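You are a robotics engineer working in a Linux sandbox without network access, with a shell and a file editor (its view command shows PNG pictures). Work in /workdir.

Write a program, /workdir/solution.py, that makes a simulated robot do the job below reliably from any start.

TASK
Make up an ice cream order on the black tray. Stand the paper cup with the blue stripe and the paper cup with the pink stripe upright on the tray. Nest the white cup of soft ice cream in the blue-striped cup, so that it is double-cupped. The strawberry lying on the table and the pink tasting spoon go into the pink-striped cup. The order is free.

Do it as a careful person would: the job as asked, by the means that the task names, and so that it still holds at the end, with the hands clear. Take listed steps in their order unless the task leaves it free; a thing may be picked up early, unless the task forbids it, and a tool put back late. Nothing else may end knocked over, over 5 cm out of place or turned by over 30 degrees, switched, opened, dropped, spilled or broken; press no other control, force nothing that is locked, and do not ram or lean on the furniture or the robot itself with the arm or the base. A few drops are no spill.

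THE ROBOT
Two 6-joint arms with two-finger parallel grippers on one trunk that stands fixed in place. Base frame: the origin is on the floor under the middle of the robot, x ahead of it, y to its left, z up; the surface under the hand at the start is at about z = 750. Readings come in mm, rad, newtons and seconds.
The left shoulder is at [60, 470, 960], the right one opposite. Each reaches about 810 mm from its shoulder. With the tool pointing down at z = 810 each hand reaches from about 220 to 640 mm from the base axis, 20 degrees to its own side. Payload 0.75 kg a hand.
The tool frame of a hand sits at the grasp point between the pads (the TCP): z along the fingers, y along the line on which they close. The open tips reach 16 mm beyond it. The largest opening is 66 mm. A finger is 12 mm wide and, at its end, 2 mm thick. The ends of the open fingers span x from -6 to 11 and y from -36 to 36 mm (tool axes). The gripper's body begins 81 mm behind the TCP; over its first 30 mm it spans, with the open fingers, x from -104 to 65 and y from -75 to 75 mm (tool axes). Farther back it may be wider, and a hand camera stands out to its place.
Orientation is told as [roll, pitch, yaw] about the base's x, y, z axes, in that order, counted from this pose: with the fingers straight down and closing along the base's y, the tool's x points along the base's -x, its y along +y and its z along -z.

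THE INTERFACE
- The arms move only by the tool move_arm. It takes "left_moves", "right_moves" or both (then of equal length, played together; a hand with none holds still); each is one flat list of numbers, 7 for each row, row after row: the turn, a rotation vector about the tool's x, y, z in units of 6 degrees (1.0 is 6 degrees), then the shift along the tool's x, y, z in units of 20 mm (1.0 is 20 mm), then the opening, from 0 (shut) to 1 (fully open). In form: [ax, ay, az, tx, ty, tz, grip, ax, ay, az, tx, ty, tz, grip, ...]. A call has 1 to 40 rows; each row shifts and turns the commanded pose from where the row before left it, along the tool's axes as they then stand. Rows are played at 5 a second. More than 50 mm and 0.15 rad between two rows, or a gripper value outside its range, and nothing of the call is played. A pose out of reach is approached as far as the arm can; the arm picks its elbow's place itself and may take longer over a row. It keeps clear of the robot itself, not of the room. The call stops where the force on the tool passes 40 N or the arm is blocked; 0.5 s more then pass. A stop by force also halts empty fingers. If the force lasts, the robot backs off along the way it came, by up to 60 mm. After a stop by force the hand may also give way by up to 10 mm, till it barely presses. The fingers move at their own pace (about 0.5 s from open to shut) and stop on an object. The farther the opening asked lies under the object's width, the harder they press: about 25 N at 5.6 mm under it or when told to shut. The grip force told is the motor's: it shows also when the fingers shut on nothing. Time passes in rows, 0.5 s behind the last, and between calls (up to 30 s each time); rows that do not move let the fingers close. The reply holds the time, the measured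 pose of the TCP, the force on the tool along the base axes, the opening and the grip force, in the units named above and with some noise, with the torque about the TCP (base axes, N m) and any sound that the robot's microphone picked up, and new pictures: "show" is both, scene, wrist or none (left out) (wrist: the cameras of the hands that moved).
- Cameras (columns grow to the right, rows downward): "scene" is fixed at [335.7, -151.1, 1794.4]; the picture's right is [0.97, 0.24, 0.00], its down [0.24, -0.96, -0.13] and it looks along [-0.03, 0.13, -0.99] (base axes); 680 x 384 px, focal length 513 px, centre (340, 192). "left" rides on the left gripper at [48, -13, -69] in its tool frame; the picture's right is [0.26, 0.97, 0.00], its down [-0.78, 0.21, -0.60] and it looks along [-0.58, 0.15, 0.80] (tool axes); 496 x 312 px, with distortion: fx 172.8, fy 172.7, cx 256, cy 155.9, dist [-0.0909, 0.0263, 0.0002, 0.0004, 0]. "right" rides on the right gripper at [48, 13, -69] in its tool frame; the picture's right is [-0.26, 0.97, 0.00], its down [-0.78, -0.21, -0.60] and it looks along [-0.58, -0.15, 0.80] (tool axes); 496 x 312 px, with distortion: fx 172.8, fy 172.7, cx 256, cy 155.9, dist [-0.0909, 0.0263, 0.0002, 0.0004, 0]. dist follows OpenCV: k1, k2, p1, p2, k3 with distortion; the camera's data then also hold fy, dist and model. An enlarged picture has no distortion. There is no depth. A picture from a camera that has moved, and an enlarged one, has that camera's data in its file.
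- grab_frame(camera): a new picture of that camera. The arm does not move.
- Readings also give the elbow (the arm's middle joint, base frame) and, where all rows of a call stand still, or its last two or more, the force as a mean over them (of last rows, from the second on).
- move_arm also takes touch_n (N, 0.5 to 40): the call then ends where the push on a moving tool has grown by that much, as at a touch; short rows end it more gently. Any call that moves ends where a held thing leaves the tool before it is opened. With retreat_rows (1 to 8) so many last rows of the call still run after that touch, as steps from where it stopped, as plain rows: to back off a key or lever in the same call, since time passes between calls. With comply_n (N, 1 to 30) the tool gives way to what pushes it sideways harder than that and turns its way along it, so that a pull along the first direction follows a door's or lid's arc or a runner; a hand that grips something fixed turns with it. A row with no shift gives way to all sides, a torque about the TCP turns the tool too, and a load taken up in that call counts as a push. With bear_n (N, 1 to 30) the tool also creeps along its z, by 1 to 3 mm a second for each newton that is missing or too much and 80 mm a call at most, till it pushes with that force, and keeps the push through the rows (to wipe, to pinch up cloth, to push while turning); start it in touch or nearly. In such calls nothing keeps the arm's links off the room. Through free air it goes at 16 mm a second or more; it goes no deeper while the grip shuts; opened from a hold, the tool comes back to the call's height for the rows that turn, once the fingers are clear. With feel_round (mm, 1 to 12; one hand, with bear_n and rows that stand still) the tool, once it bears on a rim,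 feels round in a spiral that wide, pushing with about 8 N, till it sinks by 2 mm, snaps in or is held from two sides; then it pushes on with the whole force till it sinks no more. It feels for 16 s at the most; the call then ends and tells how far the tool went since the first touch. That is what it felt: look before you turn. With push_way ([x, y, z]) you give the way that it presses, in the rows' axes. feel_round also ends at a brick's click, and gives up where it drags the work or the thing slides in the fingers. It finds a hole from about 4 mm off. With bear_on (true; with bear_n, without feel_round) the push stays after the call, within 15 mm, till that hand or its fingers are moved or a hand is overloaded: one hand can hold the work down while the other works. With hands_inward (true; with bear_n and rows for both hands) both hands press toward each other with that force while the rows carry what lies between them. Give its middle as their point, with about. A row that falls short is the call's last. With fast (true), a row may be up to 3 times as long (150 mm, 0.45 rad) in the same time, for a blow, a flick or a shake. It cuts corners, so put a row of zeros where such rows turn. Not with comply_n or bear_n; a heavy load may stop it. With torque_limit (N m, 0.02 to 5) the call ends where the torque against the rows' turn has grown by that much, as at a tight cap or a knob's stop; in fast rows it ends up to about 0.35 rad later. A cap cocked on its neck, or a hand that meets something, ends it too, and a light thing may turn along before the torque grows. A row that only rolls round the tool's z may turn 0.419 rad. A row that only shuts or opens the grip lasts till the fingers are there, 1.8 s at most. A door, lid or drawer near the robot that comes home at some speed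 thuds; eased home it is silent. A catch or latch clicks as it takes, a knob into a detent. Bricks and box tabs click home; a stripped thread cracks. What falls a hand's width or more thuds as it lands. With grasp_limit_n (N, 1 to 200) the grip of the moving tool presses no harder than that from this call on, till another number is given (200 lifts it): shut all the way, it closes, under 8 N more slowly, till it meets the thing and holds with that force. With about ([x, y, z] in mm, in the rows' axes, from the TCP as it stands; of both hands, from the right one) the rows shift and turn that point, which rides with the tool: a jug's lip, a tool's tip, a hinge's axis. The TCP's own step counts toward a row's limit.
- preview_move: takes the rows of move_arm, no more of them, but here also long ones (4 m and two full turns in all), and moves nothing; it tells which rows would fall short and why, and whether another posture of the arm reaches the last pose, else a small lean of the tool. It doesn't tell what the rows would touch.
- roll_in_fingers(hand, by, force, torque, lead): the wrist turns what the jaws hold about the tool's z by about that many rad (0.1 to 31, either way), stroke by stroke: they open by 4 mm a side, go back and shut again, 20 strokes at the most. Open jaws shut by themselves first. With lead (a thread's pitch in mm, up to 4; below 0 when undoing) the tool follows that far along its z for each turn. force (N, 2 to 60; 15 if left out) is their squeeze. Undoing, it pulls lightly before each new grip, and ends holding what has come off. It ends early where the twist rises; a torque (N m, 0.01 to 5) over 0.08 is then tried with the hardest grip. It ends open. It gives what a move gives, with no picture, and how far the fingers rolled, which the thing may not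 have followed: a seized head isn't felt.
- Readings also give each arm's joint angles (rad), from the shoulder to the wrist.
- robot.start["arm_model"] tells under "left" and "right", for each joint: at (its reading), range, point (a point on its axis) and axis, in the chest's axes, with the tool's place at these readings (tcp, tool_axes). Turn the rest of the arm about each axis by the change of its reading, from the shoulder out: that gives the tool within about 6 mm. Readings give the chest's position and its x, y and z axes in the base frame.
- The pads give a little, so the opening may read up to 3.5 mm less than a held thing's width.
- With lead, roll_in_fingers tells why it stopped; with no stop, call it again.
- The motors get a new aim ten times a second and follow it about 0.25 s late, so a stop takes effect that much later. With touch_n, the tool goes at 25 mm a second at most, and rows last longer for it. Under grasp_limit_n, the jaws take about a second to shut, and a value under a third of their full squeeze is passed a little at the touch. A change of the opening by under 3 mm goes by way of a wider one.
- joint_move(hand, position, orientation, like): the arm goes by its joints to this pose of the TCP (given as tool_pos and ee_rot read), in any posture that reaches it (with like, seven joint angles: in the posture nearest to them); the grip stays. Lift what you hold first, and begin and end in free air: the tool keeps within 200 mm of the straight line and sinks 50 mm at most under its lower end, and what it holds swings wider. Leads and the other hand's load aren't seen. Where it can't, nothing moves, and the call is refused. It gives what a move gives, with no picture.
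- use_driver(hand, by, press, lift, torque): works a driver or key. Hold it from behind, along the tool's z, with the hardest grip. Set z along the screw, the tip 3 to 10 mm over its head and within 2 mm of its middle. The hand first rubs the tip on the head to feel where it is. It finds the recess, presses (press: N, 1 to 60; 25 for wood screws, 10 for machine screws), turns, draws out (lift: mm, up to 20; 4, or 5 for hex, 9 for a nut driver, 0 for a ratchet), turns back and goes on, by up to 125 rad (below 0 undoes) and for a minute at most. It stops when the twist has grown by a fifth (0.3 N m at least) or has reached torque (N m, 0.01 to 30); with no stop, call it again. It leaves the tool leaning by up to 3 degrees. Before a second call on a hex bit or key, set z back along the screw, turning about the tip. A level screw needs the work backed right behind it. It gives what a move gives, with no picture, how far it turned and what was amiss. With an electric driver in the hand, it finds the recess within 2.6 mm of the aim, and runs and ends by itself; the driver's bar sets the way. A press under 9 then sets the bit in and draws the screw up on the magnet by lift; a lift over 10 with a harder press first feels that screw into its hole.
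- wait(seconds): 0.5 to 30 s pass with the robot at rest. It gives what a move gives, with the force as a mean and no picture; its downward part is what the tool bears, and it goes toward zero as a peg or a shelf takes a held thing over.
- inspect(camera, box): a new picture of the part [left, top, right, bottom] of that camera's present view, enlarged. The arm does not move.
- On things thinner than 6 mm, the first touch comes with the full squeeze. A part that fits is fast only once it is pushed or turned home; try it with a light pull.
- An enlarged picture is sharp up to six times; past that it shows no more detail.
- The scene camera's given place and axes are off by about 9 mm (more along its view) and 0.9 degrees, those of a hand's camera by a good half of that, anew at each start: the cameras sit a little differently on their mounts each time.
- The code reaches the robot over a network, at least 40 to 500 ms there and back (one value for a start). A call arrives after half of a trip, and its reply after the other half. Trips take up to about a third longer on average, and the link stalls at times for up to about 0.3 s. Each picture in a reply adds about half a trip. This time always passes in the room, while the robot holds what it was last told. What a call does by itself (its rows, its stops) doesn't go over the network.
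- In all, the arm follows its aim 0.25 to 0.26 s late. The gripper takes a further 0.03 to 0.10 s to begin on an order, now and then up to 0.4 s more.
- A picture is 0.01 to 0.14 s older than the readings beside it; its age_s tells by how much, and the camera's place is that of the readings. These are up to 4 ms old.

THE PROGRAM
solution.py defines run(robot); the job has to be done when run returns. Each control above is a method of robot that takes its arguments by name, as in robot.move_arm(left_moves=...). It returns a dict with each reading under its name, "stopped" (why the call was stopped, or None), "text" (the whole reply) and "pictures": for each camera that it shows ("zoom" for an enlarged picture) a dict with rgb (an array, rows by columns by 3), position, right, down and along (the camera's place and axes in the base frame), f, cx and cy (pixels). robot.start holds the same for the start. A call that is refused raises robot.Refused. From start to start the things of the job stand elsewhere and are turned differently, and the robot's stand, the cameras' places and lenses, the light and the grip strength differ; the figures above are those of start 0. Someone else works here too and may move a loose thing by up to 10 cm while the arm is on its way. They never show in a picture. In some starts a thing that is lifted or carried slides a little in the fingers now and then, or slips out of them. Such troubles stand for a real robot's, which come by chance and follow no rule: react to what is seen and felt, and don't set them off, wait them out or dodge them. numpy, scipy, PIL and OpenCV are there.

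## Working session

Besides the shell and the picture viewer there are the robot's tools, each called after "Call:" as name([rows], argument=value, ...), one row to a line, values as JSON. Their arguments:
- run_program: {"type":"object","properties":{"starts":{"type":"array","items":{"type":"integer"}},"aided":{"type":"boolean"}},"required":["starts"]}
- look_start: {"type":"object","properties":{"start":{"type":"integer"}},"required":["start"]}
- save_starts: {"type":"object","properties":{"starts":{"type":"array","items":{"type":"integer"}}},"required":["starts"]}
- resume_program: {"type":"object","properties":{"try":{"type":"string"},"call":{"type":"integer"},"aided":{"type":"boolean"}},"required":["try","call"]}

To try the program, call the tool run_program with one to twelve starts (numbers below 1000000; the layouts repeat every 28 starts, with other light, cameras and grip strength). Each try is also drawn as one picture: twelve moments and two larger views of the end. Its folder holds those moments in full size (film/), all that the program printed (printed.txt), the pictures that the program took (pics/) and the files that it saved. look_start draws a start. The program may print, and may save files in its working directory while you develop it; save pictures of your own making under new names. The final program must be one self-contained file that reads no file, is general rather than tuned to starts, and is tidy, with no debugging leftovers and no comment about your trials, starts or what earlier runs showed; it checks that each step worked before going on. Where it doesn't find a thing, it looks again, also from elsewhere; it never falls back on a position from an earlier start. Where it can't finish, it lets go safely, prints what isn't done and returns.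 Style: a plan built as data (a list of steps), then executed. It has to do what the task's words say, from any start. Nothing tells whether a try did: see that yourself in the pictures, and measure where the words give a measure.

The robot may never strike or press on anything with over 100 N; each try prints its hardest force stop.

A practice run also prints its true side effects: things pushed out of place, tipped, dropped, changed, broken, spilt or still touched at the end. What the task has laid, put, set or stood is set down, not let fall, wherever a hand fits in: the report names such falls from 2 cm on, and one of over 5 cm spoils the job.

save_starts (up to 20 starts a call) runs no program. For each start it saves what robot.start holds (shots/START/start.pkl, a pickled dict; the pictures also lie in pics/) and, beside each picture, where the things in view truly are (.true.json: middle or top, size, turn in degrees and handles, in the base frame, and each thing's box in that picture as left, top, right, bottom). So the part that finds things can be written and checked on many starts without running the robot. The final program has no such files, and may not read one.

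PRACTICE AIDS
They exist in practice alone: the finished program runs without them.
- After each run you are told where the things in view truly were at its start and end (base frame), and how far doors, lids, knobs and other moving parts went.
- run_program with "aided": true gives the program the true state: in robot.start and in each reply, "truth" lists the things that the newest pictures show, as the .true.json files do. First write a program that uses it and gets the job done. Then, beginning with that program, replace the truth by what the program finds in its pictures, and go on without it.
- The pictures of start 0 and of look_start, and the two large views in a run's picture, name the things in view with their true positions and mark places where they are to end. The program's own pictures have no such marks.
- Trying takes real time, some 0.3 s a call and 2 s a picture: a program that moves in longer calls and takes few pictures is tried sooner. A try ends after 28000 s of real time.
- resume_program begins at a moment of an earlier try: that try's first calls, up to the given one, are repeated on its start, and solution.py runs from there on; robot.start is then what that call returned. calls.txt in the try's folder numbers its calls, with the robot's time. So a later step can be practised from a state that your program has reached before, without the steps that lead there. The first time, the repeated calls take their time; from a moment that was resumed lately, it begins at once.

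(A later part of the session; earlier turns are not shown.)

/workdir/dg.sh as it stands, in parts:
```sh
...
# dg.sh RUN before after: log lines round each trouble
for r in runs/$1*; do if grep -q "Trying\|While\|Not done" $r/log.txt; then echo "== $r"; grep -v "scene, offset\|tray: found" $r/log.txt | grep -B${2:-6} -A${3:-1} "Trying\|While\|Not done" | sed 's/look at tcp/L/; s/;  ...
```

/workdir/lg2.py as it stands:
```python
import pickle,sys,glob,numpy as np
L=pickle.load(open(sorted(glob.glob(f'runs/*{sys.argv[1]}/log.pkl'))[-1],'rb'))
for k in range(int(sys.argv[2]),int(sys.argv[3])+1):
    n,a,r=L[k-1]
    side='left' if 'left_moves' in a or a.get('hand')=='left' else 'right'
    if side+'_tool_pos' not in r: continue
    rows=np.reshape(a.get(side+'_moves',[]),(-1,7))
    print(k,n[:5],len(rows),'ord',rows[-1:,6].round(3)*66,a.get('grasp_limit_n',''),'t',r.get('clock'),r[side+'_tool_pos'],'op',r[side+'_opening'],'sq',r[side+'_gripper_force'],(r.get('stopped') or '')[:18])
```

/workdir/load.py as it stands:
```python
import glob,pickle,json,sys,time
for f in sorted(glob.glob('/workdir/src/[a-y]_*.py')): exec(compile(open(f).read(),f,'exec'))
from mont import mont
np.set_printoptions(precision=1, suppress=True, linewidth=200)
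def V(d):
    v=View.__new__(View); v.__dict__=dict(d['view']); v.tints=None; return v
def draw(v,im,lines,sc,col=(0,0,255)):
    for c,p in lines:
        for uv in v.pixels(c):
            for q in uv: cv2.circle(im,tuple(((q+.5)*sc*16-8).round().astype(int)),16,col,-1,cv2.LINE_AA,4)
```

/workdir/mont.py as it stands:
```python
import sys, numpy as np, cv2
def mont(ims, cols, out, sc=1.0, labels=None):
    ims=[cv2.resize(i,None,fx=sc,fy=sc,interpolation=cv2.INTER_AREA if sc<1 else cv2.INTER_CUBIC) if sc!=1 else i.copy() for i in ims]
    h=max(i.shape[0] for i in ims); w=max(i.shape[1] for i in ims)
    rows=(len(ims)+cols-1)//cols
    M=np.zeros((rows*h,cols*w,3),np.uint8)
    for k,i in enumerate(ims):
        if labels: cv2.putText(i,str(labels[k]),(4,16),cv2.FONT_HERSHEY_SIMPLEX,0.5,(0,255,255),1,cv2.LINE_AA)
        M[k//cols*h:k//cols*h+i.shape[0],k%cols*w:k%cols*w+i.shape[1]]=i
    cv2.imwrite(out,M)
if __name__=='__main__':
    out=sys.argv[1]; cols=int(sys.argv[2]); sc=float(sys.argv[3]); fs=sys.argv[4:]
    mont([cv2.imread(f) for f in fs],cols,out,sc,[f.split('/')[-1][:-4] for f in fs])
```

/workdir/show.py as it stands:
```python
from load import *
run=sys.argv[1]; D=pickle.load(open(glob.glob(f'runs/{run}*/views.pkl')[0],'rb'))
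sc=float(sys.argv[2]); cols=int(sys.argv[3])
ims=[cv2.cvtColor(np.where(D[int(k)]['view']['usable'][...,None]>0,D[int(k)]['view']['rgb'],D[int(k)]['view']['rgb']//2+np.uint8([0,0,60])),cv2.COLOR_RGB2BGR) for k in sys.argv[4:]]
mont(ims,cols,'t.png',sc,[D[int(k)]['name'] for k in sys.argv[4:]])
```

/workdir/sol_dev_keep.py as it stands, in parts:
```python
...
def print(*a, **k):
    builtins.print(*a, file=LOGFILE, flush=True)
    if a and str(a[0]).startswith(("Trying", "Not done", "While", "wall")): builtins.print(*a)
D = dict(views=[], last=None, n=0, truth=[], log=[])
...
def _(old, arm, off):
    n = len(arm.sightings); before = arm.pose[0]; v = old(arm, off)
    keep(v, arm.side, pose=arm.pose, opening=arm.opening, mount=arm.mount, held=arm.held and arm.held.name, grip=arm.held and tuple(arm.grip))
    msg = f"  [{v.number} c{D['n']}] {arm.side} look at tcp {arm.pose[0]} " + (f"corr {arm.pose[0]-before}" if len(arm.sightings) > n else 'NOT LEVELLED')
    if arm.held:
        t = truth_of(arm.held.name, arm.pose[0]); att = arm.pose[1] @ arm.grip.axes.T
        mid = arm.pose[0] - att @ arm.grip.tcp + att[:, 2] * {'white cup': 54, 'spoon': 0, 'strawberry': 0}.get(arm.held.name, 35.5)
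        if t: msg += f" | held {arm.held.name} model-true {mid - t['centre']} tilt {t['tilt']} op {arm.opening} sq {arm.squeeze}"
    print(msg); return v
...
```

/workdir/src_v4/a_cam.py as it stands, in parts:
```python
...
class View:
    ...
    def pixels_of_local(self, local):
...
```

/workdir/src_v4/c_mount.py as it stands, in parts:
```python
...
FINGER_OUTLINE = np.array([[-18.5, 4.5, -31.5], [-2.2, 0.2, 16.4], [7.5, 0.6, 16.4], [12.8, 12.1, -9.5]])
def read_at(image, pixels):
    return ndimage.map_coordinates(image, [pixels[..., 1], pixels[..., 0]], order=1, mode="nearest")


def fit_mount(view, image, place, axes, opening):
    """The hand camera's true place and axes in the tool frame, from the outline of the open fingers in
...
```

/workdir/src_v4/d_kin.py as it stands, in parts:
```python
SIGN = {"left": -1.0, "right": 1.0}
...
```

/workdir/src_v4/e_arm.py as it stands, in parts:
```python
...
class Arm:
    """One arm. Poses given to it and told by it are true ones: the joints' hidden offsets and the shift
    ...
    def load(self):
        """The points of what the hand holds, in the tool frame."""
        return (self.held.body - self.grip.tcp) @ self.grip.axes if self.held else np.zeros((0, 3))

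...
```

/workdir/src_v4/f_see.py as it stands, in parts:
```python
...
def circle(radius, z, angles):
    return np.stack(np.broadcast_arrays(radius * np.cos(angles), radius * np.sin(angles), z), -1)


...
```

```bash
cd /workdir; cl() { grep -v "scene, offset\|tray: found" runs/$1/log.txt | sed 's/look at tcp/L/; s/; the commanded pose is now.*//; s/move_arm stopped in //; s/refit \[0. 0. 0.\] turn 0 //' | cut -c1-190; }; cl 035_start225 | grep -n "STEP\|SURVEY\|Trying" | head -20;  cl 035_start225 | grep -B28 -A12 -m1 "Trying"
```

```text
1:SURVEY (call 0)
12:STEP right blue cup -> tray [ 36. -26.   0.] (call 11, t 31.7)
29:STEP right white cup -> blue cup [ 0.  0. 26.] (call 33, t 93.1)
62:Trying again: the white cup didn't end up where it should.
63:SURVEY (call 79)
78:STEP left spoon -> pink cup [-0. -1.  0.] (call 95, t 257.7)
102:STEP left strawberry -> pink cup [ 0.  0. 26.] (call 124, t 347.9)
120:STEP left pink cup -> table [360.   0.   0.] (call 148, t 398.9)
134:STEP right pink cup -> tray [ 36. -26.   0.] (call 171, t 443.4)
139:Trying again: the right hand doesn't open.
155:SURVEY (call 204)
219:STEP right pink cup -> tray [ 36. -26.   0.] (call 260, t None)
224:Trying again: the right hand doesn't open.
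240:SURVEY (call 292)
318:STEP right pink cup -> tray [ 36. -26.   0.] (call 366, t 972.3)
323:Trying again: the right hand doesn't open.
339:SURVEY (call 398)
399:STEP right pink cup -> tray [ 36. -26.   0.] (call 464, t 1242.4)
404:Trying again: the right hand doesn't open.
420:SURVEY (call 496)
      in place white cup: False (array([0.2, 0. , 1. ]), 0.3) [ -6.9 -12.5]
  [14 c41] right L [ 342.2 -191.   908.6] corr [-0.1  0.6 -0.7]
      white cup: found [0.42] [ 344.  -251.3  750. ] in table  moved 2.2 err [ -7.  -10.3]
  [15 c43] right L [ 333.6 -191.4  809.5] corr [ 0.   0.8 -0.6]
      in place white cup: False (array([-2.2,  7. ,  2.6]), 0.61) [ -7.  -10.3]
    c47 fingers 57: opening 61.9 squeeze 9.4 tcp [ 342.4 -238.5  811.4] tilt 54 stretch 471
  [16 c49] holds white cup: True s0.28 d[ 4.5 -3.4  4.8] r[-3. -4.] refit [-0.1  0.4 -3.6] turn 5 op 61.9 sq 9.9 tcp [ 341.7 -239.6  843.4] model-true [-4.8 -7.2  5.3] tilt 0 vs 5
      pink cup: found [0.82] [409.5 256.5 750. ] in table  moved 0.4 err [ -6.5 -10.5]
      spoon: found [0.4] [405.9 147.7 753. ] in table  moved 0.7 err [ -5.1 -11.3] yaw err 0
      strawberry: found [0.46] [683.  195.8 765. ] in table  moved 0.3 err [-1.  -9.2] yaw err 2
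  [18 c52] right L [ 454.2 -235.3  917.9] corr [-0.9 -0.5 -0.4] | held white cup model-true [-1.4 -4.6  5.9] tilt 5 op 61.5 sq 9.7
      blue cup: found [0.69] [641.5 -87.3 754. ] in tray  moved 15.3 err [ 9.5 -1.3]
  [19 c56] holds white cup: True s0.47 d[ 0.1  0.  -0.2] r[1. 0.] op 61.5 sq 9.7 tcp [630.5 -90.4 900.2] model-true [-1.5 -4.8  5.2] tilt 5 vs 0
  [20 c57] right L [630.8 -89.7 901. ] corr [0.3 0.7 0.8] | held white cup model-true [-2.2 -4.1  5.1] tilt 5 op 61.5 sq 9.6
      in place blue cup: False (array([-3.1, -5.3, -0.4]), 0.45) [ 9.5 -1.3]
  [21 c59] right L [554.  -28.2 890.9] corr [-0.9  0.8 -0.7] | held white cup model-true [-3.1 -2.6  4.8] tilt 5 op 61.7 sq 9.6
      blue cup: found [0.73] [634.1 -89.9 754. ] in tray  moved 7.8 err [ 2.1 -3.9]
  [22 c63] holds white cup: True s0.45 d[-0.7 -0.7 -1.6] r[-1.  5.] op 61.8 sq 9.7 tcp [621.6 -90.4 897.8] model-true [-3.  -3.7  4.8] tilt 5 vs 0
  [23 c64] right L [620.8 -88.8 899.2] corr [-0.8  1.6  1.4] | held white cup model-true [-3.7 -2.1  5.2] tilt 5 op 61.5 sq 9.9
      in place blue cup: True (array([-2.5,  0.2,  3. ]), 0.77) [-0.5 -3.6]
    c66 settle(3) [ 0.7  2.5 -1.9] -> [-1.2 -0.2 -5.5]
    c70 fingers 66: opening 65.8 squeeze 0.7 tcp [621.7 -90.  844.2] tilt 51 stretch 540
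  [24 c74] right L [535.9 -89.7 922. ] corr [-1.4  0.4  0.4]
      white cup: NOT FOUND [] true [552.0, -86.0, 906.0] tilt 1 z [851.0, 960.0]
  [25 c76] right L [517.7 -91.  936.9] corr [-1.1 -0.  -0. ]
      white cup: NOT FOUND [] true [535.0, -88.0, 919.0] tilt 6 z [860.0, 978.0]
  [26 c78] right L [444.3 -90.  990.5] corr [-1.   0.  -0.4]
      white cup: NOT FOUND [] true [462.0, -87.0, 973.0] tilt 6 z [914.0, 1032.0]
Trying again: the white cup didn't end up where it should.
SURVEY (call 79)
      white cup: NOT FOUND [0.41, 0.17] true [308.0, -497.0, 1025.0] tilt 20 z [957.0, 1092.0]
      spoon: found [0.38] [406.  147.7 753. ] in table  err [ -5.  -11.3] yaw err -0
      strawberry: found [0.46] [683.  195.8 765. ] in table  err [-1.  -9.2] yaw err 2
      strawberry: found [0.37] [682.9 195.5 765. ] in table  moved 0.3 err [-1.1 -9.5] yaw err 0
  [29 c84] left L [268.2 301.2 959.2] corr [-0.2  0.2 -1. ]
      cup: found [0.61] [409.9 255.2 750. ] in table pink moved 1.5 err [ -6.1 -11.8]
  [30 c87] right L [ 269.2 -299.6  961.6] corr [-0.3  0.2 -0.8]
  [31 c89] right L [ 376.4 -262.5  904.5] corr [1.3 0.3 0.3]
      cup: found [0.68] [517.  -89.3 754. ] in tray blue moved 1.5 err [-6.  -7.3]
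  [32 c92] left L [468.  258.9 968.1] corr [-0.5 -0.1 -1.7]
      white cup: NOT FOUND [] true [309.0, -495.0, 1023.0] tilt 17 z [957.0, 1089.0]
```

```bash
cd /workdir && cl() { grep -v "scene, offset\|tray: found" runs/$1/log.txt | sed 's/look at tcp/L/; s/; the commanded pose is now.*//; s/move_arm stopped in //; s/refit \[0. 0. 0.\] turn 0 //' | cut -c1-190; }; cl 035_start241 | grep "STEP\|SURVEY\|Trying\|spoon\|missing" | head -50
```

```text
SURVEY (call 0)
      spoon: NOT FOUND [2.37, 4.49] true [279.0, 30.0, 752.0] tilt 0 z [750.0, 755.0]
      spoon: NOT FOUND ([], 0) true [279.0, 30.0, 752.0] tilt 0 z [750.0, 755.0]
      spoon: NOT FOUND ([], 0) true [279.0, 30.0, 752.0] tilt 0 z [750.0, 755.0]
      spoon: NOT FOUND ([], 0) true [279.0, 30.0, 752.0] tilt 0 z [750.0, 755.0]
      spoon: NOT FOUND ([], 0) true [279.0, 30.0, 752.0] tilt 0 z [750.0, 755.0]
      spoon: NOT FOUND ([], 0) true [279.0, 30.0, 752.0] tilt 0 z [750.0, 755.0]
      spoon: NOT FOUND ([2.09], 0) true [279.0, 30.0, 752.0] tilt 0 z [750.0, 755.0]
      spoon: NOT FOUND ([], 0) true [279.0, 30.0, 752.0] tilt 0 z [750.0, 755.0]
      spoon: NOT FOUND ([], 0) true [279.0, 30.0, 752.0] tilt 0 z [750.0, 755.0]
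      spoon: NOT FOUND ([2.78], 0) true [279.0, 30.0, 752.0] tilt 0 z [750.0, 755.0]
      spoon: NOT FOUND ([], 0) true [279.0, 30.0, 752.0] tilt 0 z [750.0, 755.0]
      spoon: NOT FOUND ([], 0) true [279.0, 30.0, 752.0] tilt 0 z [750.0, 755.0]
      spoon: NOT FOUND ([3.91], 0) true [279.0, 30.0, 752.0] tilt 0 z [750.0, 755.0]
      spoon: NOT FOUND ([], 0) true [279.0, 30.0, 752.0] tilt 0 z [750.0, 755.0]
      spoon: NOT FOUND ([], 0) true [279.0, 30.0, 752.0] tilt 0 z [750.0, 755.0]
      spoon: NOT FOUND ([], 0) true [279.0, 30.0, 752.0] tilt 0 z [750.0, 755.0]
      spoon: NOT FOUND ([], 0) true [279.0, 30.0, 752.0] tilt 0 z [750.0, 755.0]
      spoon: NOT FOUND ([], 0) true [279.0, 30.0, 752.0] tilt 0 z [750.0, 755.0]
      spoon: NOT FOUND ([], 0) true [279.0, 30.0, 752.0] tilt 0 z [750.0, 755.0]
   missing ['spoon'] left ['spoon', 'strawberry', 'pink cup', 'blue cup', 'white cup'] others [array([506.1, 586.8])] shift [array([ 3.9, -6.2,  0.9]), array([-1.2, -2. ,  0.4])] lean [array
STEP right blue cup -> tray [  0. -26.   0.] (call 49, t None)
STEP right white cup -> blue cup [ 0.  0. 26.] (call 76, t 213.7)
STEP left strawberry -> pink cup [ 0.  0. 26.] (call 107, t 273.5)
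STEP left pink cup -> tray [-72.  26.   0.] (call 139, t 337.0)
SURVEY (call 163)
      spoon: NOT FOUND [2.42, 4.54] true [279.0, 30.0, 752.0] tilt 0 z [750.0, 755.0]
      spoon: NOT FOUND ([], 0) true [279.0, 30.0, 752.0] tilt 0 z [750.0, 755.0]
      spoon: NOT FOUND ([], 0) true [279.0, 30.0, 752.0] tilt 0 z [750.0, 755.0]
      spoon: NOT FOUND ([], 0) true [279.0, 30.0, 752.0] tilt 0 z [750.0, 755.0]
      spoon: NOT FOUND ([], 0) true [279.0, 30.0, 752.0] tilt 0 z [750.0, 755.0]
      spoon: NOT FOUND ([], 0) true [279.0, 30.0, 752.0] tilt 0 z [750.0, 755.0]
      spoon: NOT FOUND ([], 0) true [279.0, 30.0, 752.0] tilt 0 z [750.0, 755.0]
      spoon: NOT FOUND ([], 0) true [279.0, 30.0, 752.0] tilt 0 z [750.0, 755.0]
      spoon: NOT FOUND ([2.58], 0) true [279.0, 30.0, 752.0] tilt 0 z [750.0, 755.0]
      spoon: NOT FOUND ([], 19) true [279.0, 30.0, 752.0] tilt 0 z [750.0, 755.0]
      spoon: NOT FOUND ([4.32], 0) true [279.0, 30.0, 752.0] tilt 0 z [750.0, 755.0]
      spoon: NOT FOUND ([3.49], 0) true [279.0, 30.0, 752.0] tilt 0 z [750.0, 755.0]
      spoon: NOT FOUND ([], 0) true [279.0, 30.0, 752.0] tilt 0 z [750.0, 755.0]
      spoon: NOT FOUND ([], 0) true [279.0, 30.0, 752.0] tilt 0 z [750.0, 755.0]
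      spoon: NOT FOUND ([], 0) true [279.0, 30.0, 752.0] tilt 0 z [750.0, 755.0]
      spoon: NOT FOUND ([], 17) true [279.0, 30.0, 752.0] tilt 0 z [750.0, 755.0]
      spoon: NOT FOUND ([], 0) true [279.0, 30.0, 752.0] tilt 0 z [750.0, 755.0]
      spoon: NOT FOUND ([], 0) true [279.0, 30.0, 752.0] tilt 0 z [750.0, 755.0]
      spoon: NOT FOUND ([], 0) true [279.0, 30.0, 752.0] tilt 0 z [750.0, 755.0]
      spoon: NOT FOUND ([], 0) true [279.0, 30.0, 752.0] tilt 0 z [750.0, 755.0]
   missing ['spoon'] left ['spoon'] others [] shift [array([ 4.5, -6.2,  1.6]), array([0.1, 6.8, 0.8])] lean [array([-0.1, -0.2]), array([-0.2, -0.2])]
Not done: the spoon is not in its place (pink cup).
```

```bash
cd /workdir && cl() { grep -v "scene, offset\|tray: found" runs/$1/log.txt | sed 's/look at tcp/L/; s/; the commanded pose is now.*//; s/move_arm stopped in //; s/refit \[0. 0. 0.\] turn 0 //' | cut -c1-230; }; cl 035_start225 | head -36; python3 lg2.py start225 64 74; python3 show.py 035_start225 1.2 3 12 13 14 15 16 18 19 22 24
```

```text
SURVEY (call 0)
      white cup: found [0.45, 0.17] [ 343.9 -251.3  750. ] in table  err [ -7.1 -10.3]
      spoon: found [0.38] [406.  147.6 753. ] in table  err [ -5.  -11.4] yaw err -1
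      strawberry: found [0.46] [683.  195.7 765. ] in table  err [-1.  -9.3] yaw err 2
      strawberry: found [0.37] [682.9 195.5 765. ] in table  moved 0.3 err [-1.1 -9.5] yaw err 0
  [2 c6] left L [262.2 299.6 962.2] corr [-7.5 -1.   0.9]
      cup: found [0.57] [410.  255.5 750. ] in table pink moved 1.2 err [ -6.  -11.5]
  [3 c9] right L [ 263.  -311.4  965. ] corr [ -6.9 -11.3   4.5]
  [4 c11] right L [ 168.  -220.7  935.2] corr [-1.6  1.1 -0.6]
      cup: found [0.54] [295.4 -64.8 750. ] in table blue moved 5.0 err [-4.6 -3.8]
   missing [] left ['spoon', 'strawberry', 'pink cup', 'blue cup', 'white cup'] others [array([608. , 578.6]), array([498.7, 578.1])] shift [array([ 2.6, -6.6,  0.6]), array([-6. , -3.3,  1.7])] lean [array([-0.1,  0. ]), array([-
STEP right blue cup -> tray [ 36. -26.   0.] (call 11, t 31.7)
    c13 fingers 24: opening 24.0 squeeze 0.0 tcp [ 169.2 -218.8  936.7] tilt 0 stretch 329
  [5 c15] right L [ 343.7 -160.5  875.2] corr [ 1.  -0.7 -2. ]
      blue cup: found [0.75] [289.3 -66.6 750. ] in table  moved 6.4 err [-10.7  -5.6]
  [6 c17] right L [ 291.2 -102.9  861.6] corr [ 2.3 -1.3  0.2]
      in place blue cup: True (array([ 2.8, -1.3, -0.1]), 0.67) [-8.  -6.9]
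    c20 fingers 0: opening 8.2 squeeze 16.4 tcp [ 292.2 -102.   817.5] tilt 40 stretch 482
  [7 c22] holds blue cup: True s0.43 d[-3.   0.2 -5.6] r[0. 0.] refit [ 3.  -0.2  5.6] turn 0 op 7.8 sq 14.2 tcp [ 293.2 -102.   855.5] model-true [-10.5  -0.4 -10.8] tilt 8 vs 0
      pink cup: found [0.82] [409.5 256.8 750. ] in table  moved 1.4 err [ -6.5 -10.2]
      white cup: NOT FOUND [] true [351.0, -241.0, 804.0] tilt 0 z [750.0, 858.0]
      spoon: found [0.38] [405.4 148.1 753. ] in table  moved 0.8 err [ -5.6 -10.9] yaw err 1
      strawberry: found [0.46] [682.9 196.1 765. ] in table  moved 0.7 err [-1.1 -8.9] yaw err 2
  [9 c25] holds blue cup: True s0.45 d[-0.1  0.3 -0.4] r[0. 0.] op 7.5 sq 14.3 tcp [590.4 -82.1 859.9] model-true [ 1.7 -4.6 -8.2] tilt 8 vs 0
      in place tray: True None [ -5.8 -11. ]
    c30 fingers 24: opening 23.7 squeeze 0.1 tcp [593.2 -81.8 831.9] tilt 40 stretch 540
  [11 c33] right L [ 585.7 -159.7  896.9] corr [ 0.4 -0.2 -1. ]
      blue cup: found [0.86] [626.4 -89.5 754. ] in tray  moved 4.2 err [-5.6 -3.5]
STEP right white cup -> blue cup [ 0.  0. 26.] (call 33, t 93.1)
    c35 fingers 66: opening 66.2 squeeze 0.0 tcp [ 585.9 -159.5  897.3] tilt 40 stretch 503
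  [12 c37] right L [ 339.3 -189.   903.8] corr [-0.   0.3 -1.8]
      white cup: found [0.42] [ 344.1 -253.5  750. ] in table  moved 2.3 err [ -6.9 -12.5]
  [13 c39] right L [ 333.9 -192.6  809.7] corr [ 0.1  0.6 -1. ]
      in place white cup: False (array([0.2, 0. , 1. ]), 0.3) [ -6.9 -12.5]
  [14 c41] right L [ 342.2 -191.   908.6] corr [-0.1  0.6 -0.7]
      white cup: found [0.42] [ 344.  -251.3  750. ] in table  moved 2.2 err [ -7.  -10.3]
64 move_ 1 ord [57.024]  t 162.9 [626.9, -89.9, 895.2] op 61.5 sq 9.9 
65 move_ 1 ord [57.024]  t 164.7 [626.5, -92.6, 891.6] op 61.5 sq 9.4 
66 move_ 1 ord [57.024]  t 165.7 [624.9, -92.5, 891.5] op 61.5 sq 9.5 
67 move_ 6 ord [57.024]  t 167.7 [626.6, -91.4, 842.1] op 61.5 sq 9.9 
68 move_ 1 ord [57.024]  t 168.9 [626.3, -91.6, 837.4] op 61.5 sq 9.8 
69 move_ 1 ord [57.024]  t 169.9 [626.0, -91.8, 836.6] op 61.5 sq 9.6 
70 move_ 5 ord [66.]  t 171.9 [627.4, -90.7, 839.8] op 65.8 sq 0.7 
71 move_ 3 ord [66.]  t 173.3 [617.1, -93.4, 842.1] op 65.8 sq 1.4 
72 move_ 4 ord [66.]  t 174.9 [578.9, -103.2, 843.3] op 65.8 sq 1.5 
73 move_ 7 ord [66.]  t 177.3 [542.6, -90.6, 916.7] op 65.8 sq 1.7 
74 move_ 1 ord [66.]  t 178.3 [542.4, -90.6, 917.2] op 65.8 sq 1.8 
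```

View /workdir/t.png

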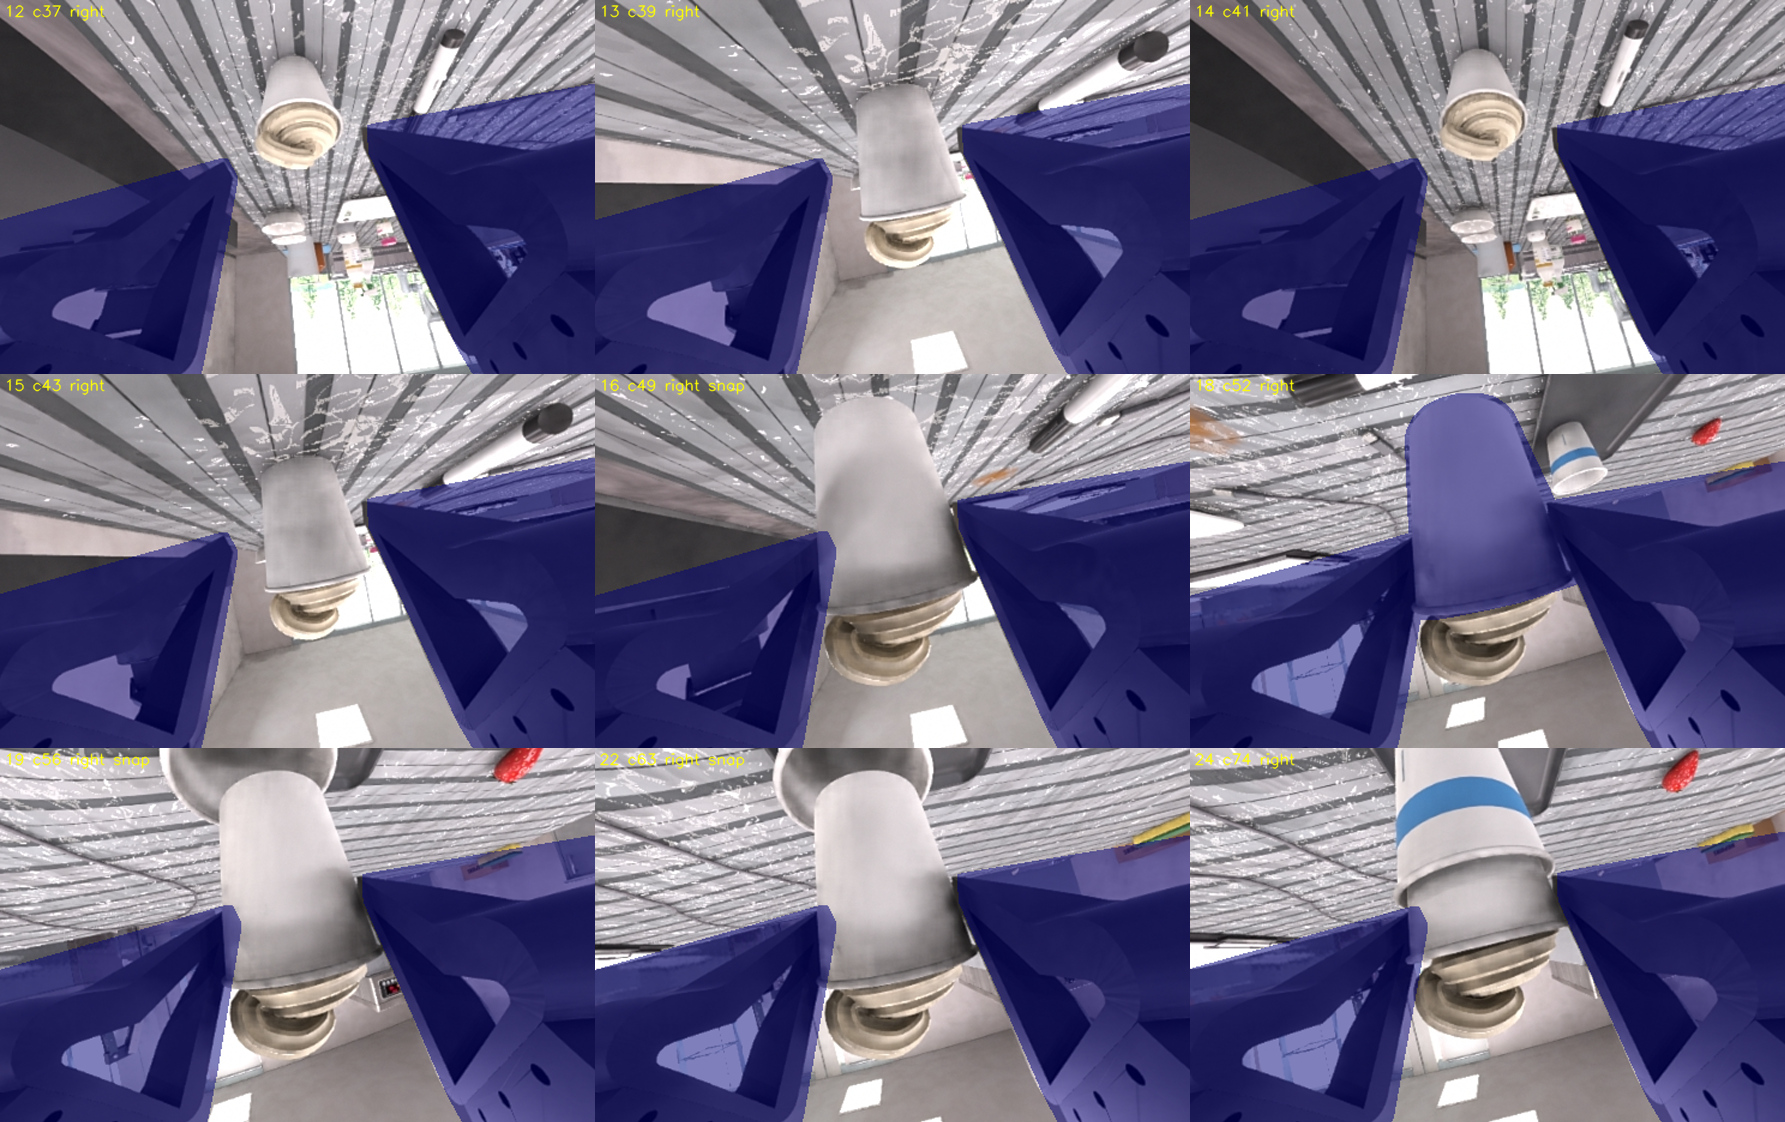

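```bash
cd /workdir && cat load.py; cat src/d_kin.py | sed -n 1,45p; cat src/a_cam.py | sed -n 20,79p; python3 - <<'P'
import pickle,glob,numpy as np,json
np.set_printoptions(precision=1,suppress=True)
from scipy.spatial.transform import Rotation
for r in sorted(glob.glob('runs/035*')):
    V=pickle.load(open(r+'/views.pkl','rb')); s=r[-3:]
    for side in ('left','right'):
        m=[v['mount'] for v in V if v['name'].endswith(side)]
        s+=f" | {side} {m[0][0]} {m[1][0] if len(m)>1 else ''} {m[-1][0]}"
    print(s)
P
```

```text
import glob,pickle,json,sys,time
for f in sorted(glob.glob('/workdir/src/[a-y]_*.py')): exec(compile(open(f).read(),f,'exec'))
from mont import mont
np.set_printoptions(precision=1, suppress=True, linewidth=200)
def V(d):
    v=View.__new__(View); v.__dict__=dict(d['view']); v.tints=None; return v
def draw(v,im,lines,sc,col=(0,0,255)):
    for c,p in lines:
        for uv in v.pixels(c):
            for q in uv: cv2.circle(im,tuple(((q+.5)*sc*16-8).round().astype(int)),16,col,-1,cv2.LINE_AA,4)
SIGN = {"left": -1.0, "right": 1.0}
SHOULDER = {"left": np.array([60.0, 470, 960]), "right": np.array([60.0, -470, 960])}
UPPER_ARM, UPPER_ARM_BEND, FOREARM, HAND = 305.9, 0.1974, 300.0, 200.0
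TIP = 16.4
TIPS = np.array([2.6, 0, TIP])
UP = np.array([0, 0, 1.0])
POINTING_DOWN = np.diag([-1.0, 1, -1])


def about_z(angle):
    return turn(np.multiply.outer(angle, [0, 0, 1.0]))


def about_y(angle):
    return turn(np.multiply.outer(angle, [0, 1.0, 0]))


def tool_axes(heading, tilt, spin=0.0):
    """Tool axes with the fingers leaning `tilt` from straight down toward `heading`, spun about themselves."""
    return about_z(heading) @ about_y(-np.asarray(tilt)) @ about_z(spin) @ POINTING_DOWN


def forward(side, q, lean=np.eye(3)):
    """TCP and tool axes for joint angles (..., 6) of an arm whose foot is tilted by `lean`."""
    q, s = np.asarray(q, float), SIGN[side]
    base = lean @ about_z(s * q[..., 0])
    forearm = base @ about_y(q[..., 1] + q[..., 2])
    axes = forearm @ about_z(s * q[..., 3]) @ about_y(q[..., 4]) @ about_z(s * q[..., 5])
    upper = base @ about_y(q[..., 1] + UPPER_ARM_BEND)
    return SHOULDER[side] + UPPER_ARM * upper[..., 2] + FOREARM * forearm[..., 2] + HAND * axes[..., 2], axes


def inverse(side, tcp, axes, lean=np.eye(3)):
    """Joint angles for tool poses (elbow up, wrist bent forward); NaN where out of reach."""
    s = SIGN[side]
    wrist = (tcp - HAND * axes[..., 2] - SHOULDER[side]) @ lean
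    span = np.linalg.norm(wrist, axis=-1)
    near = np.clip(span, 20, UPPER_ARM + FOREARM - 0.01)
    heading = np.arctan2(wrist[..., 1], wrist[..., 0])
    line = np.arccos(wrist[..., 2] / span)
    upper = line - np.arccos((UPPER_ARM ** 2 + near ** 2 - FOREARM ** 2) / (2 * UPPER_ARM * near))
    fore = line + np.arccos((FOREARM ** 2 + near ** 2 - UPPER_ARM ** 2) / (2 * FOREARM * near))
    m = np.swapaxes(lean @ about_z(heading) @ about_y(fore), -1, -2) @ axes
    q = np.stack([s * heading, upper - UPPER_ARM_BEND, fore - upper + UPPER_ARM_BEND,
                  s * np.arctan2(m[..., 1, 2], m[..., 0, 2]), np.arccos(np.clip(m[..., 2, 2], -1, 1)),

    def __init__(self, picture):
        self.rgb = np.ascontiguousarray(picture["rgb"], np.uint8)
        self.place = np.array(picture["position"], float)
        u, _, vt = np.linalg.svd(np.column_stack([picture[k] for k in ("right", "down", "along")]))
        self.axes = u @ vt
        self.matrix = np.array([[picture["f"], 0, picture["cx"] - 0.5],
                                [0, picture.get("fy", picture["f"]), picture["cy"] - 0.5], [0, 0, 1.0]])
        self.dist = np.array(picture.get("dist", np.zeros(5)), float)
        self.usable, self.tints = np.ones(self.rgb.shape[:2], np.uint8), None

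    def pixels_of_local(self, local):
        depth = np.maximum(local[..., 2], 1e-3)
        x, y = np.clip(local[..., 0] / depth, -3, 3), np.clip(local[..., 1] / depth, -3, 3)
        k1, k2, p1, p2, k3 = self.dist
        r = x * x + y * y
        s = 1 + r * (k1 + r * (k2 + r * k3))
        x, y = x * s + 2 * p1 * x * y + p2 * (r + 2 * x * x), y * s + p1 * (r + 2 * y * y) + 2 * p2 * x * y
        return np.stack([x * self.matrix[0, 0] + self.matrix[0, 2], y * self.matrix[1, 1] + self.matrix[1, 2]], -1)

    def pixels(self, points):
        return self.pixels_of_local((np.asarray(points, float) - self.place) @ self.axes)

    def local_rays(self, pixels):
        flat = cv2.undistortPointsIter(np.asarray(pixels, float).reshape(-1, 1, 2), self.matrix, self.dist, None, None,
                                       (cv2.TERM_CRITERIA_COUNT, 30, 0)).reshape(-1, 2)
        return np.column_stack([flat, np.ones(len(flat))])

    def on_plane(self, pixels, z):
        rays = self.local_rays(pixels) @ self.axes.T
        return self.place + rays * ((z - self.place[2]) / np.minimum(rays[:, 2], -1e-3))[:, None]

    def sample(self, image, points):
        """The image's values at a 2-D array of points, and which of them it really shows."""
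        uv = self.pixels(points).astype(np.float32)
        seen = cv2.remap(self.usable, uv[..., 0], uv[..., 1], cv2.INTER_NEAREST) > 0
        return cv2.remap(image, uv[..., 0], uv[..., 1], cv2.INTER_LINEAR, borderMode=cv2.BORDER_REPLICATE), seen

    def silhouette(self, local):
        """A mask of the pixels that a convex body covers, given its corners in the camera's own axes."""
        mask = np.zeros_like(self.usable)
        local = local[local[:, 2] > 5]
        if len(local):
            cv2.fillConvexPoly(mask, cv2.convexHull(np.round(self.pixels_of_local(local)).astype(np.int32)), 1)
        return mask > 0

    def covered_by(self, points):
        return self.silhouette((points - self.place) @ self.axes)

    def grain(self, points):
        """Millimetres of a level surface that one pixel spans at these points, the longer way."""
        offset = points - self.place
        distance = np.linalg.norm(offset, axis=-1)
        along = np.maximum(offset @ self.axes[:, 2], 1e-3)
        return along / self.matrix[0, 0] * distance / np.maximum(-offset[..., 2], 1e-3)


def level_grid(low, high, z, step=1.0):
    x, y = np.meshgrid(np.arange(low[0], high[0], step), np.arange(low[1], high[1], step))
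    return np.stack([x, y, np.full_like(x, z)], -1)
225 | left [ 42.5 -12.3 -71.5] [ 42.5 -12.3 -71.5] [ 42.5 -12.3 -71.5] | right [ 44.3  13.8 -64.9] [ 44.3  13.8 -64.9] [ 44.3  13.8 -64.9]
233 | left [ 44.2 -16.3 -68.9] [ 44.2 -16.3 -68.9] [ 44.2 -16.3 -68.9] | right [ 45.5   6.4 -66.5] [ 45.5   6.4 -66.4] [ 45.5   6.4 -66.4]
234 | left [ 41.1  -9.2 -70.4] [ 41.1  -9.3 -70.3] [ 41.1  -9.3 -70.3] | right [ 46.9  13.3 -68.8] [ 46.9  13.3 -68.7] [ 46.9  13.3 -68.7]
235 | left [ 45.4 -10.  -69.9] [ 45.5  -9.9 -69.8] [ 45.5  -9.9 -69.8] | right [ 48.9  16.4 -71.9] [ 48.9  16.3 -71.9] [ 48.9  16.3 -71.9]
236 | left [ 48.1  -5.7 -74.2] [ 48.1  -5.6 -74.2] [ 48.1  -5.6 -74.2] | right [ 43.6   8.9 -61.7] [ 43.6   8.9 -61.7] [ 43.6   8.9 -61.7]
237 | left [ 46.2 -12.  -73.8] [ 46.2 -12.  -73.8] [ 46.2 -12.  -73.8] | right [ 42.7  17.2 -68.5] [ 42.7  17.2 -68.5] [ 42.7  17.2 -68.5]
238 | left [ 44.7 -12.7 -68.3] [ 44.7 -12.7 -68.1] [ 44.7 -12.7 -68.1] | right [ 54.1  11.8 -77. ] [ 54.2  11.8 -76.7] [ 54.2  11.8 -76.7]
239 | left [ 53.6 -17.5 -78.6] [ 53.6 -17.4 -78.6] [ 53.6 -17.4 -78.6] | right [ 44.9  14.5 -64.8] [ 44.9  14.4 -64.8] [ 44.9  14.4 -64.8]
240 | left [ 44.7 -13.6 -66.7] [ 44.7 -13.6 -66.7] [ 44.7 -13.6 -66.7] | right [ 48.8  12.  -75.8] [ 48.7  12.1 -75.9] [ 48.7  12.1 -75.9]
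241 | left [ 46.9 -10.  -70.1] [ 46.8  -9.9 -70.1] [ 46.8  -9.9 -70.1] | right [ 46.5  11.  -62.8] [ 46.5  11.  -62.8] [ 46.5  11.  -62.8]
242 | left [ 44.   -9.6 -69.1] [ 44.   -9.5 -69.1] [ 44.   -9.5 -69.1] | right [ 47.9  12.8 -67.4] [ 47.9  12.8 -67.4] [ 47.9  12.8 -67.4]
243 | left [ 47.3 -11.6 -70.8] [ 47.3 -11.6 -70.8] [ 47.3 -11.6 -70.8] | right [ 44.1  14.5 -70.9] [ 44.   14.6 -70.8] [ 44.   14.6 -70.8]
```

```bash
cd /workdir && cat > mo.py <<'P'
from load import *
run,side=sys.argv[1:3]; D=pickle.load(open(glob.glob(f'runs/{run}*')[0]+'/views.pkl','rb')); ims=[]
for k in sys.argv[3:]:
    d=D[int(k)]; v=V(d); sc=3
    im=cv2.resize((255*(v.rgb[...,::-1]/255.)**0.6).astype(np.uint8),None,fx=sc,fy=sc,interpolation=cv2.INTER_CUBIC)
    for sign in (-1,1):
        c=(FINGER_OUTLINE+[0,d['opening']/2,0])*[1,sign,1]
        p=np.vstack([np.linspace(a,b,12) for a,b in zip(c,c[1:])])
        for q in v.pixels_of_local((p-d['mount'][0])@d['mount'][1]): cv2.circle(im,tuple(((q+.5)*sc*16-8).round().astype(int)),20,(0,0,255),-1,cv2.LINE_AA,4)
    ims.append(im[240:800,300:1300])
cv2.imwrite('t.png',np.vstack([np.hstack(ims[i:i+2]) for i in range(0,len(ims),2)]))
P
python3 mo.py 035_start225 right 3 4 12 13
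```

```text
(no output)
```

View /workdir/t.png

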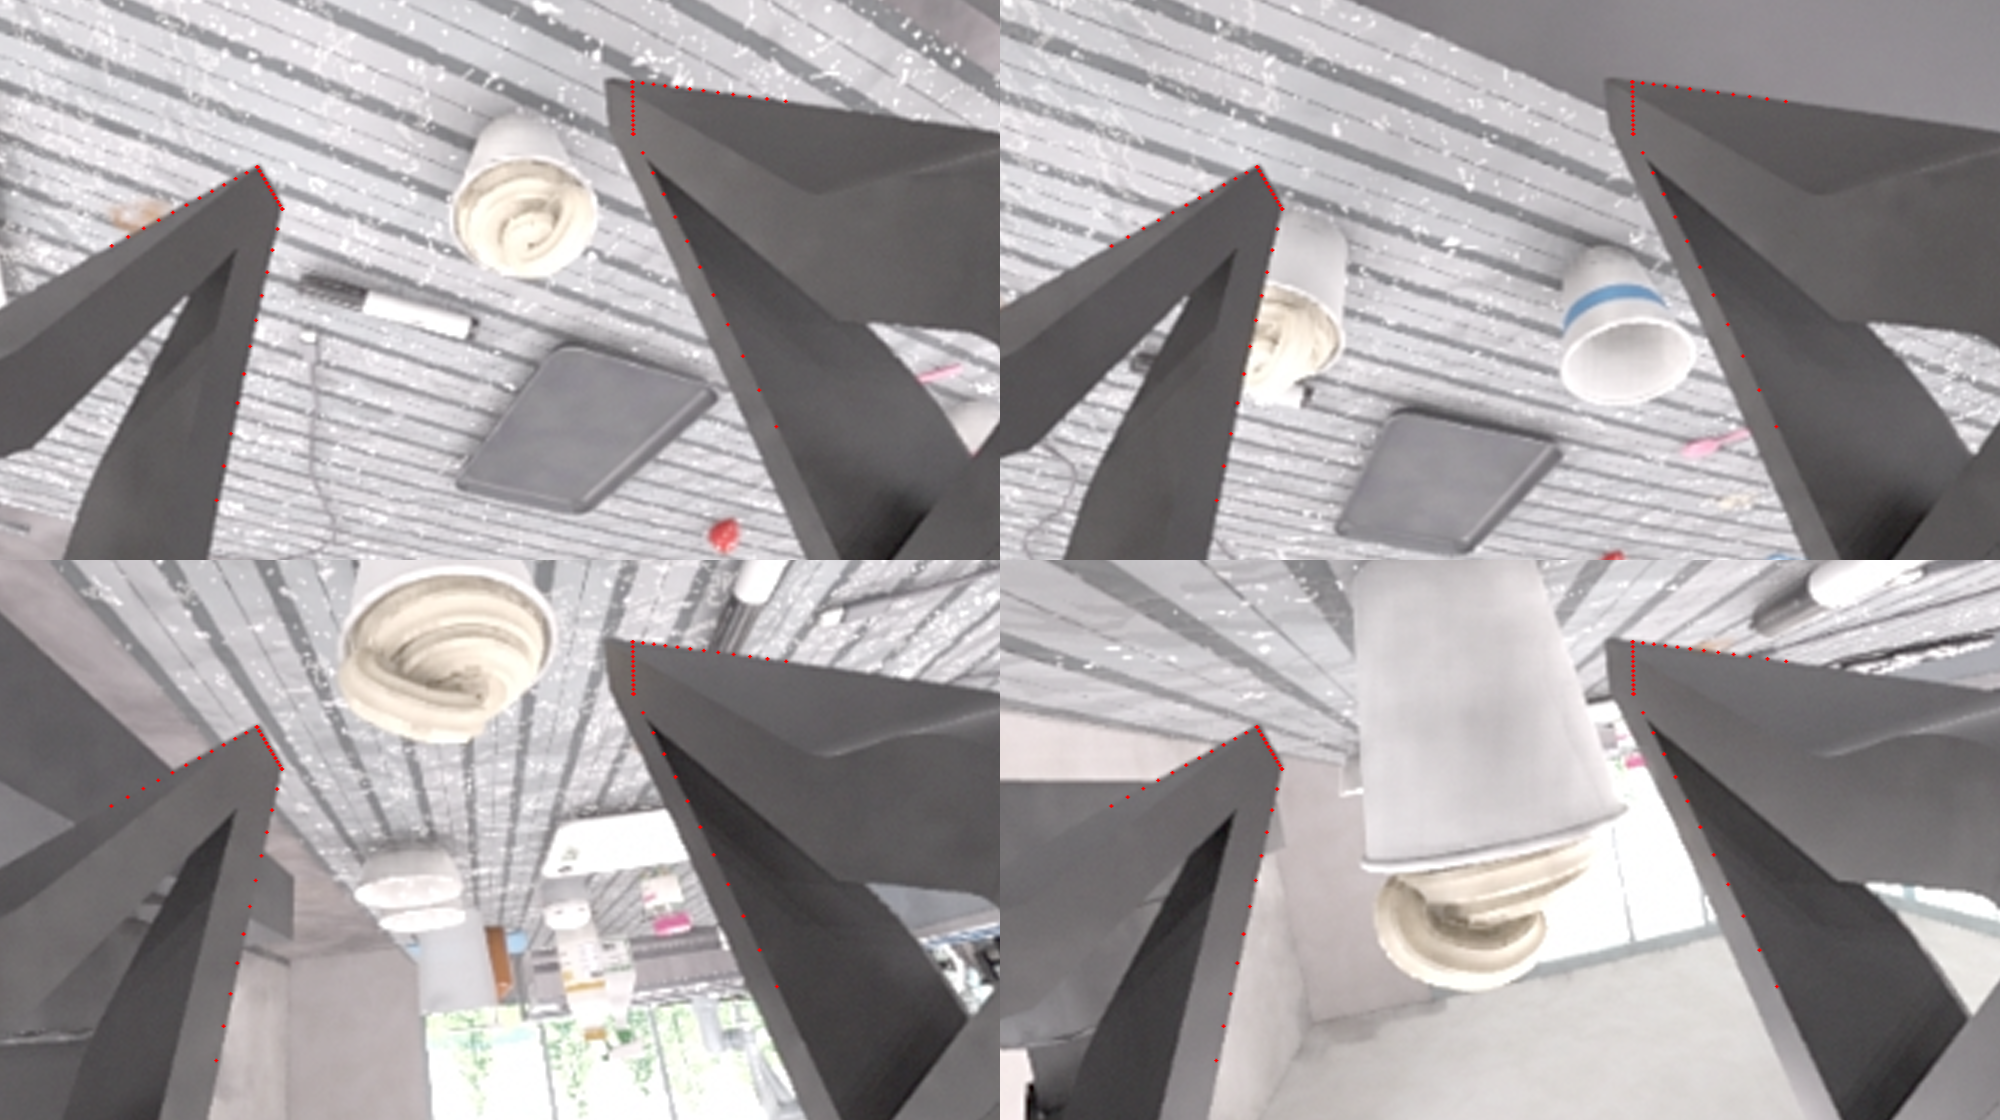

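```bash
cd /workdir && cat > mset.py <<'P'
from load import *
import os
out=[]; seen=set()
for r in sorted(glob.glob('runs/0[0-3]*')):
    n=r.split('start')[1]
    if n in seen or not os.path.exists(r+'/views.pkl') or not os.path.exists(r+'/pics/000_left.json') or int(r[5:8])<15 or 26<=int(r[5:8])<=34: continue
    try: D=pickle.load(open(r+'/views.pkl','rb')); L=pickle.load(open(r+'/log.pkl','rb'))
    except Exception: continue
    for side in SIGN:
        vs=[d for d in D if d['name'].endswith(side) and d.get('opening',0)>65][:2]
        if not vs: continue
        j=json.load(open(f'{r}/pics/000_{side}.json')); im=cv2.imread(f'{r}/pics/000_{side}.png')[...,::-1]
        out.append(dict(n=n,side=side,json=j,ims=[im]+[d['view']['rgb'] for d in vs],view=vs[0]['view'],mount=vs[-1]['mount'])); seen.add(n)
pickle.dump(out,open('mset.pkl','wb')); print(len(out)); print(out[0]['json'])
P
python3 mset.py; ls shots | wc -l; ls shots/$(ls shots | head -1)
```

```text
104
{'position': [258.0, 167.5, 1138.1], 'right': [-0.2552, 0.9668, 0.0102], 'down': [0.7793, 0.1995, 0.594], 'along': [0.5723, 0.1595, -0.8044], 'f': 172.8, 'cx': 256.0, 'cy': 155.9, 'fy': 172.7, 'dist': [-0.0909, 0.0263, 0.0002, 0.0004, 0], 'model': 'radial', 'age_s': 0.026}
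28
pics
start.pkl
```

```bash
cd /workdir && cat > mtest.py <<'P'
from load import *
S=pickle.load(open('mset.pkl','rb'))
class R: pass
nom={}
for n in (0,5):
    r=R(); r.start=pickle.load(open(f'shots/{n}/start.pkl','rb'))
    for side in SIGN: nom[side]=Arm(r,side).nominal_mount
def outline_px(v,m):
    P=[];N=[]
    for sign in (-1,1):
        c=(FINGER_OUTLINE+[0,33,0])*[1,sign,1]
        for a,b,k in zip(c,c[1:],(16,4,12)):
            p=np.linspace(a,b,k+2)[1:-1]; at=v.pixels_of_local((p-m[0])@m[1]); w=v.pixels_of_local((p+0.01*(b-a)-m[0])@m[1])-at
            P.append(at); N.append(w[:,::-1]*[1,-1]*sign/np.linalg.norm(w,axis=1,keepdims=True))
    return np.vstack(P),np.vstack(N)
def quality(v,im,m):
    at,o=outline_px(v,m); im=cv2.GaussianBlur(im.astype(np.float32),(0,0),0.7)
    c=read_at(im,at+2*o)-read_at(im,at-2*o); return min(np.median(c[a:b]) for a,b in ((0,16),(16,20),(20,32),(32,48),(48,52),(52,64))), np.percentile(read_at(im,at-3*o),[50,90]), np.percentile(read_at(im,at+4*o),[10,50])
if __name__=='__main__':
  res=[]
  for s in S:
    v=V(s); out=[]
    for k in range(2,len(s['ims'])+1):
        im=np.max([i.mean(2) for i in s['ims'][:k]],0); m=fit_mount(v,im,*nom[s['side']],66); out.append(m)
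    q=quality(v,im,m); res.append((q[0],s['n'],s['side'],q[1],q[2],m[0],np.degrees(Rotation.from_matrix(m[1]@nom[s['side']][1].T).as_rotvec()),'vs old',m[0]-s['mount'][0],'vs first',np.abs(out[0][0]-m[0]).max().round(1)))
  res.sort(key=lambda r:r[0])
  for r in res[:10]: print(*r)
  print('changed'); 
  for r in res:
    if np.abs(r[8]).max()>0.6 or r[10]>0.6: print(*r)
  print(np.percentile([r[3][1] for r in res],[50,90,100]),np.percentile([r[4][0] for r in res],[0,10,50]), np.std([r[5]*[1,SIGN[r[2]],1] for r in res],0), np.std([r[6] for r in res],0))
P
time python3 mtest.py
```

```text
2.4294434 225 right [51.  69.2] [ 77.3 201.8] [ 44.2  14.  -64.9] [-0.4 -0.3 -1.2] vs old [-0.1  0.2 -0. ] vs first 0.1
37.136497 234 right [46.1 60.6] [ 93.8 156.6] [ 46.9  13.3 -68.7] [ 0.  -0.1  0.7] vs old [0. 0. 0.] vs first 0.1
53.159508 152 right [49.9 56.3] [106.5 167. ] [ 54.   15.4 -78.3] [ 0.2 -0.  -0.3] vs old [ 0.1 -0.2  0.1] vs first 0.1
53.57975 189 right [38.  43.1] [105.1 138.9] [ 47.6  13.7 -68.7] [-0.1 -0.   0.7] vs old [-0.1 -0.  -0.1] vs first 0.1
60.363525 239 right [41.7 45.9] [124.8 151.1] [ 44.9  14.3 -64.8] [-0.1 -0.2  0.1] vs old [-0.  -0.1 -0. ] vs first 0.1
62.24095 200 right [51.4 59.2] [137.  154.6] [ 55.6  11.6 -78.6] [ 0.1 -0.3  0.1] vs old [ 0.2 -0.1  0.1] vs first 0.1
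62.976715 152 left [46.8 49.9] [140.7 167.5] [ 46.4 -14.9 -62.5] [ 0.  -0.1 -0. ] vs old [ 0.  0. -0.] vs first 0.0
65.29396 143 right [49.8 60.2] [120.2 162.8] [ 53.7  14.3 -69.9] [ 0.1 -0.1  0.3] vs old [-0.  -0.1 -0.1] vs first 0.1
68.30819 199 right [51.3 63.6] [135.2 177.8] [ 43.    8.  -59.6] [ 0.2 -0.2  1.3] vs old [ 0. -0.  0.] vs first 0.0
68.48189 147 right [32.5 49.3] [101.1 132.2] [ 49.9  18.8 -75.9] [-0.2 -0.2  0. ] vs old [-0.1 -0.2 -0.2] vs first 0.2
changed
[56.2 67.  78.2] [ 77.3 116.4 142.3] [4.1 3.5 5.3] [0.3 0.2 0.5]
real	1m23.502s
user	1m18.696s
sys	0m4.894s
```

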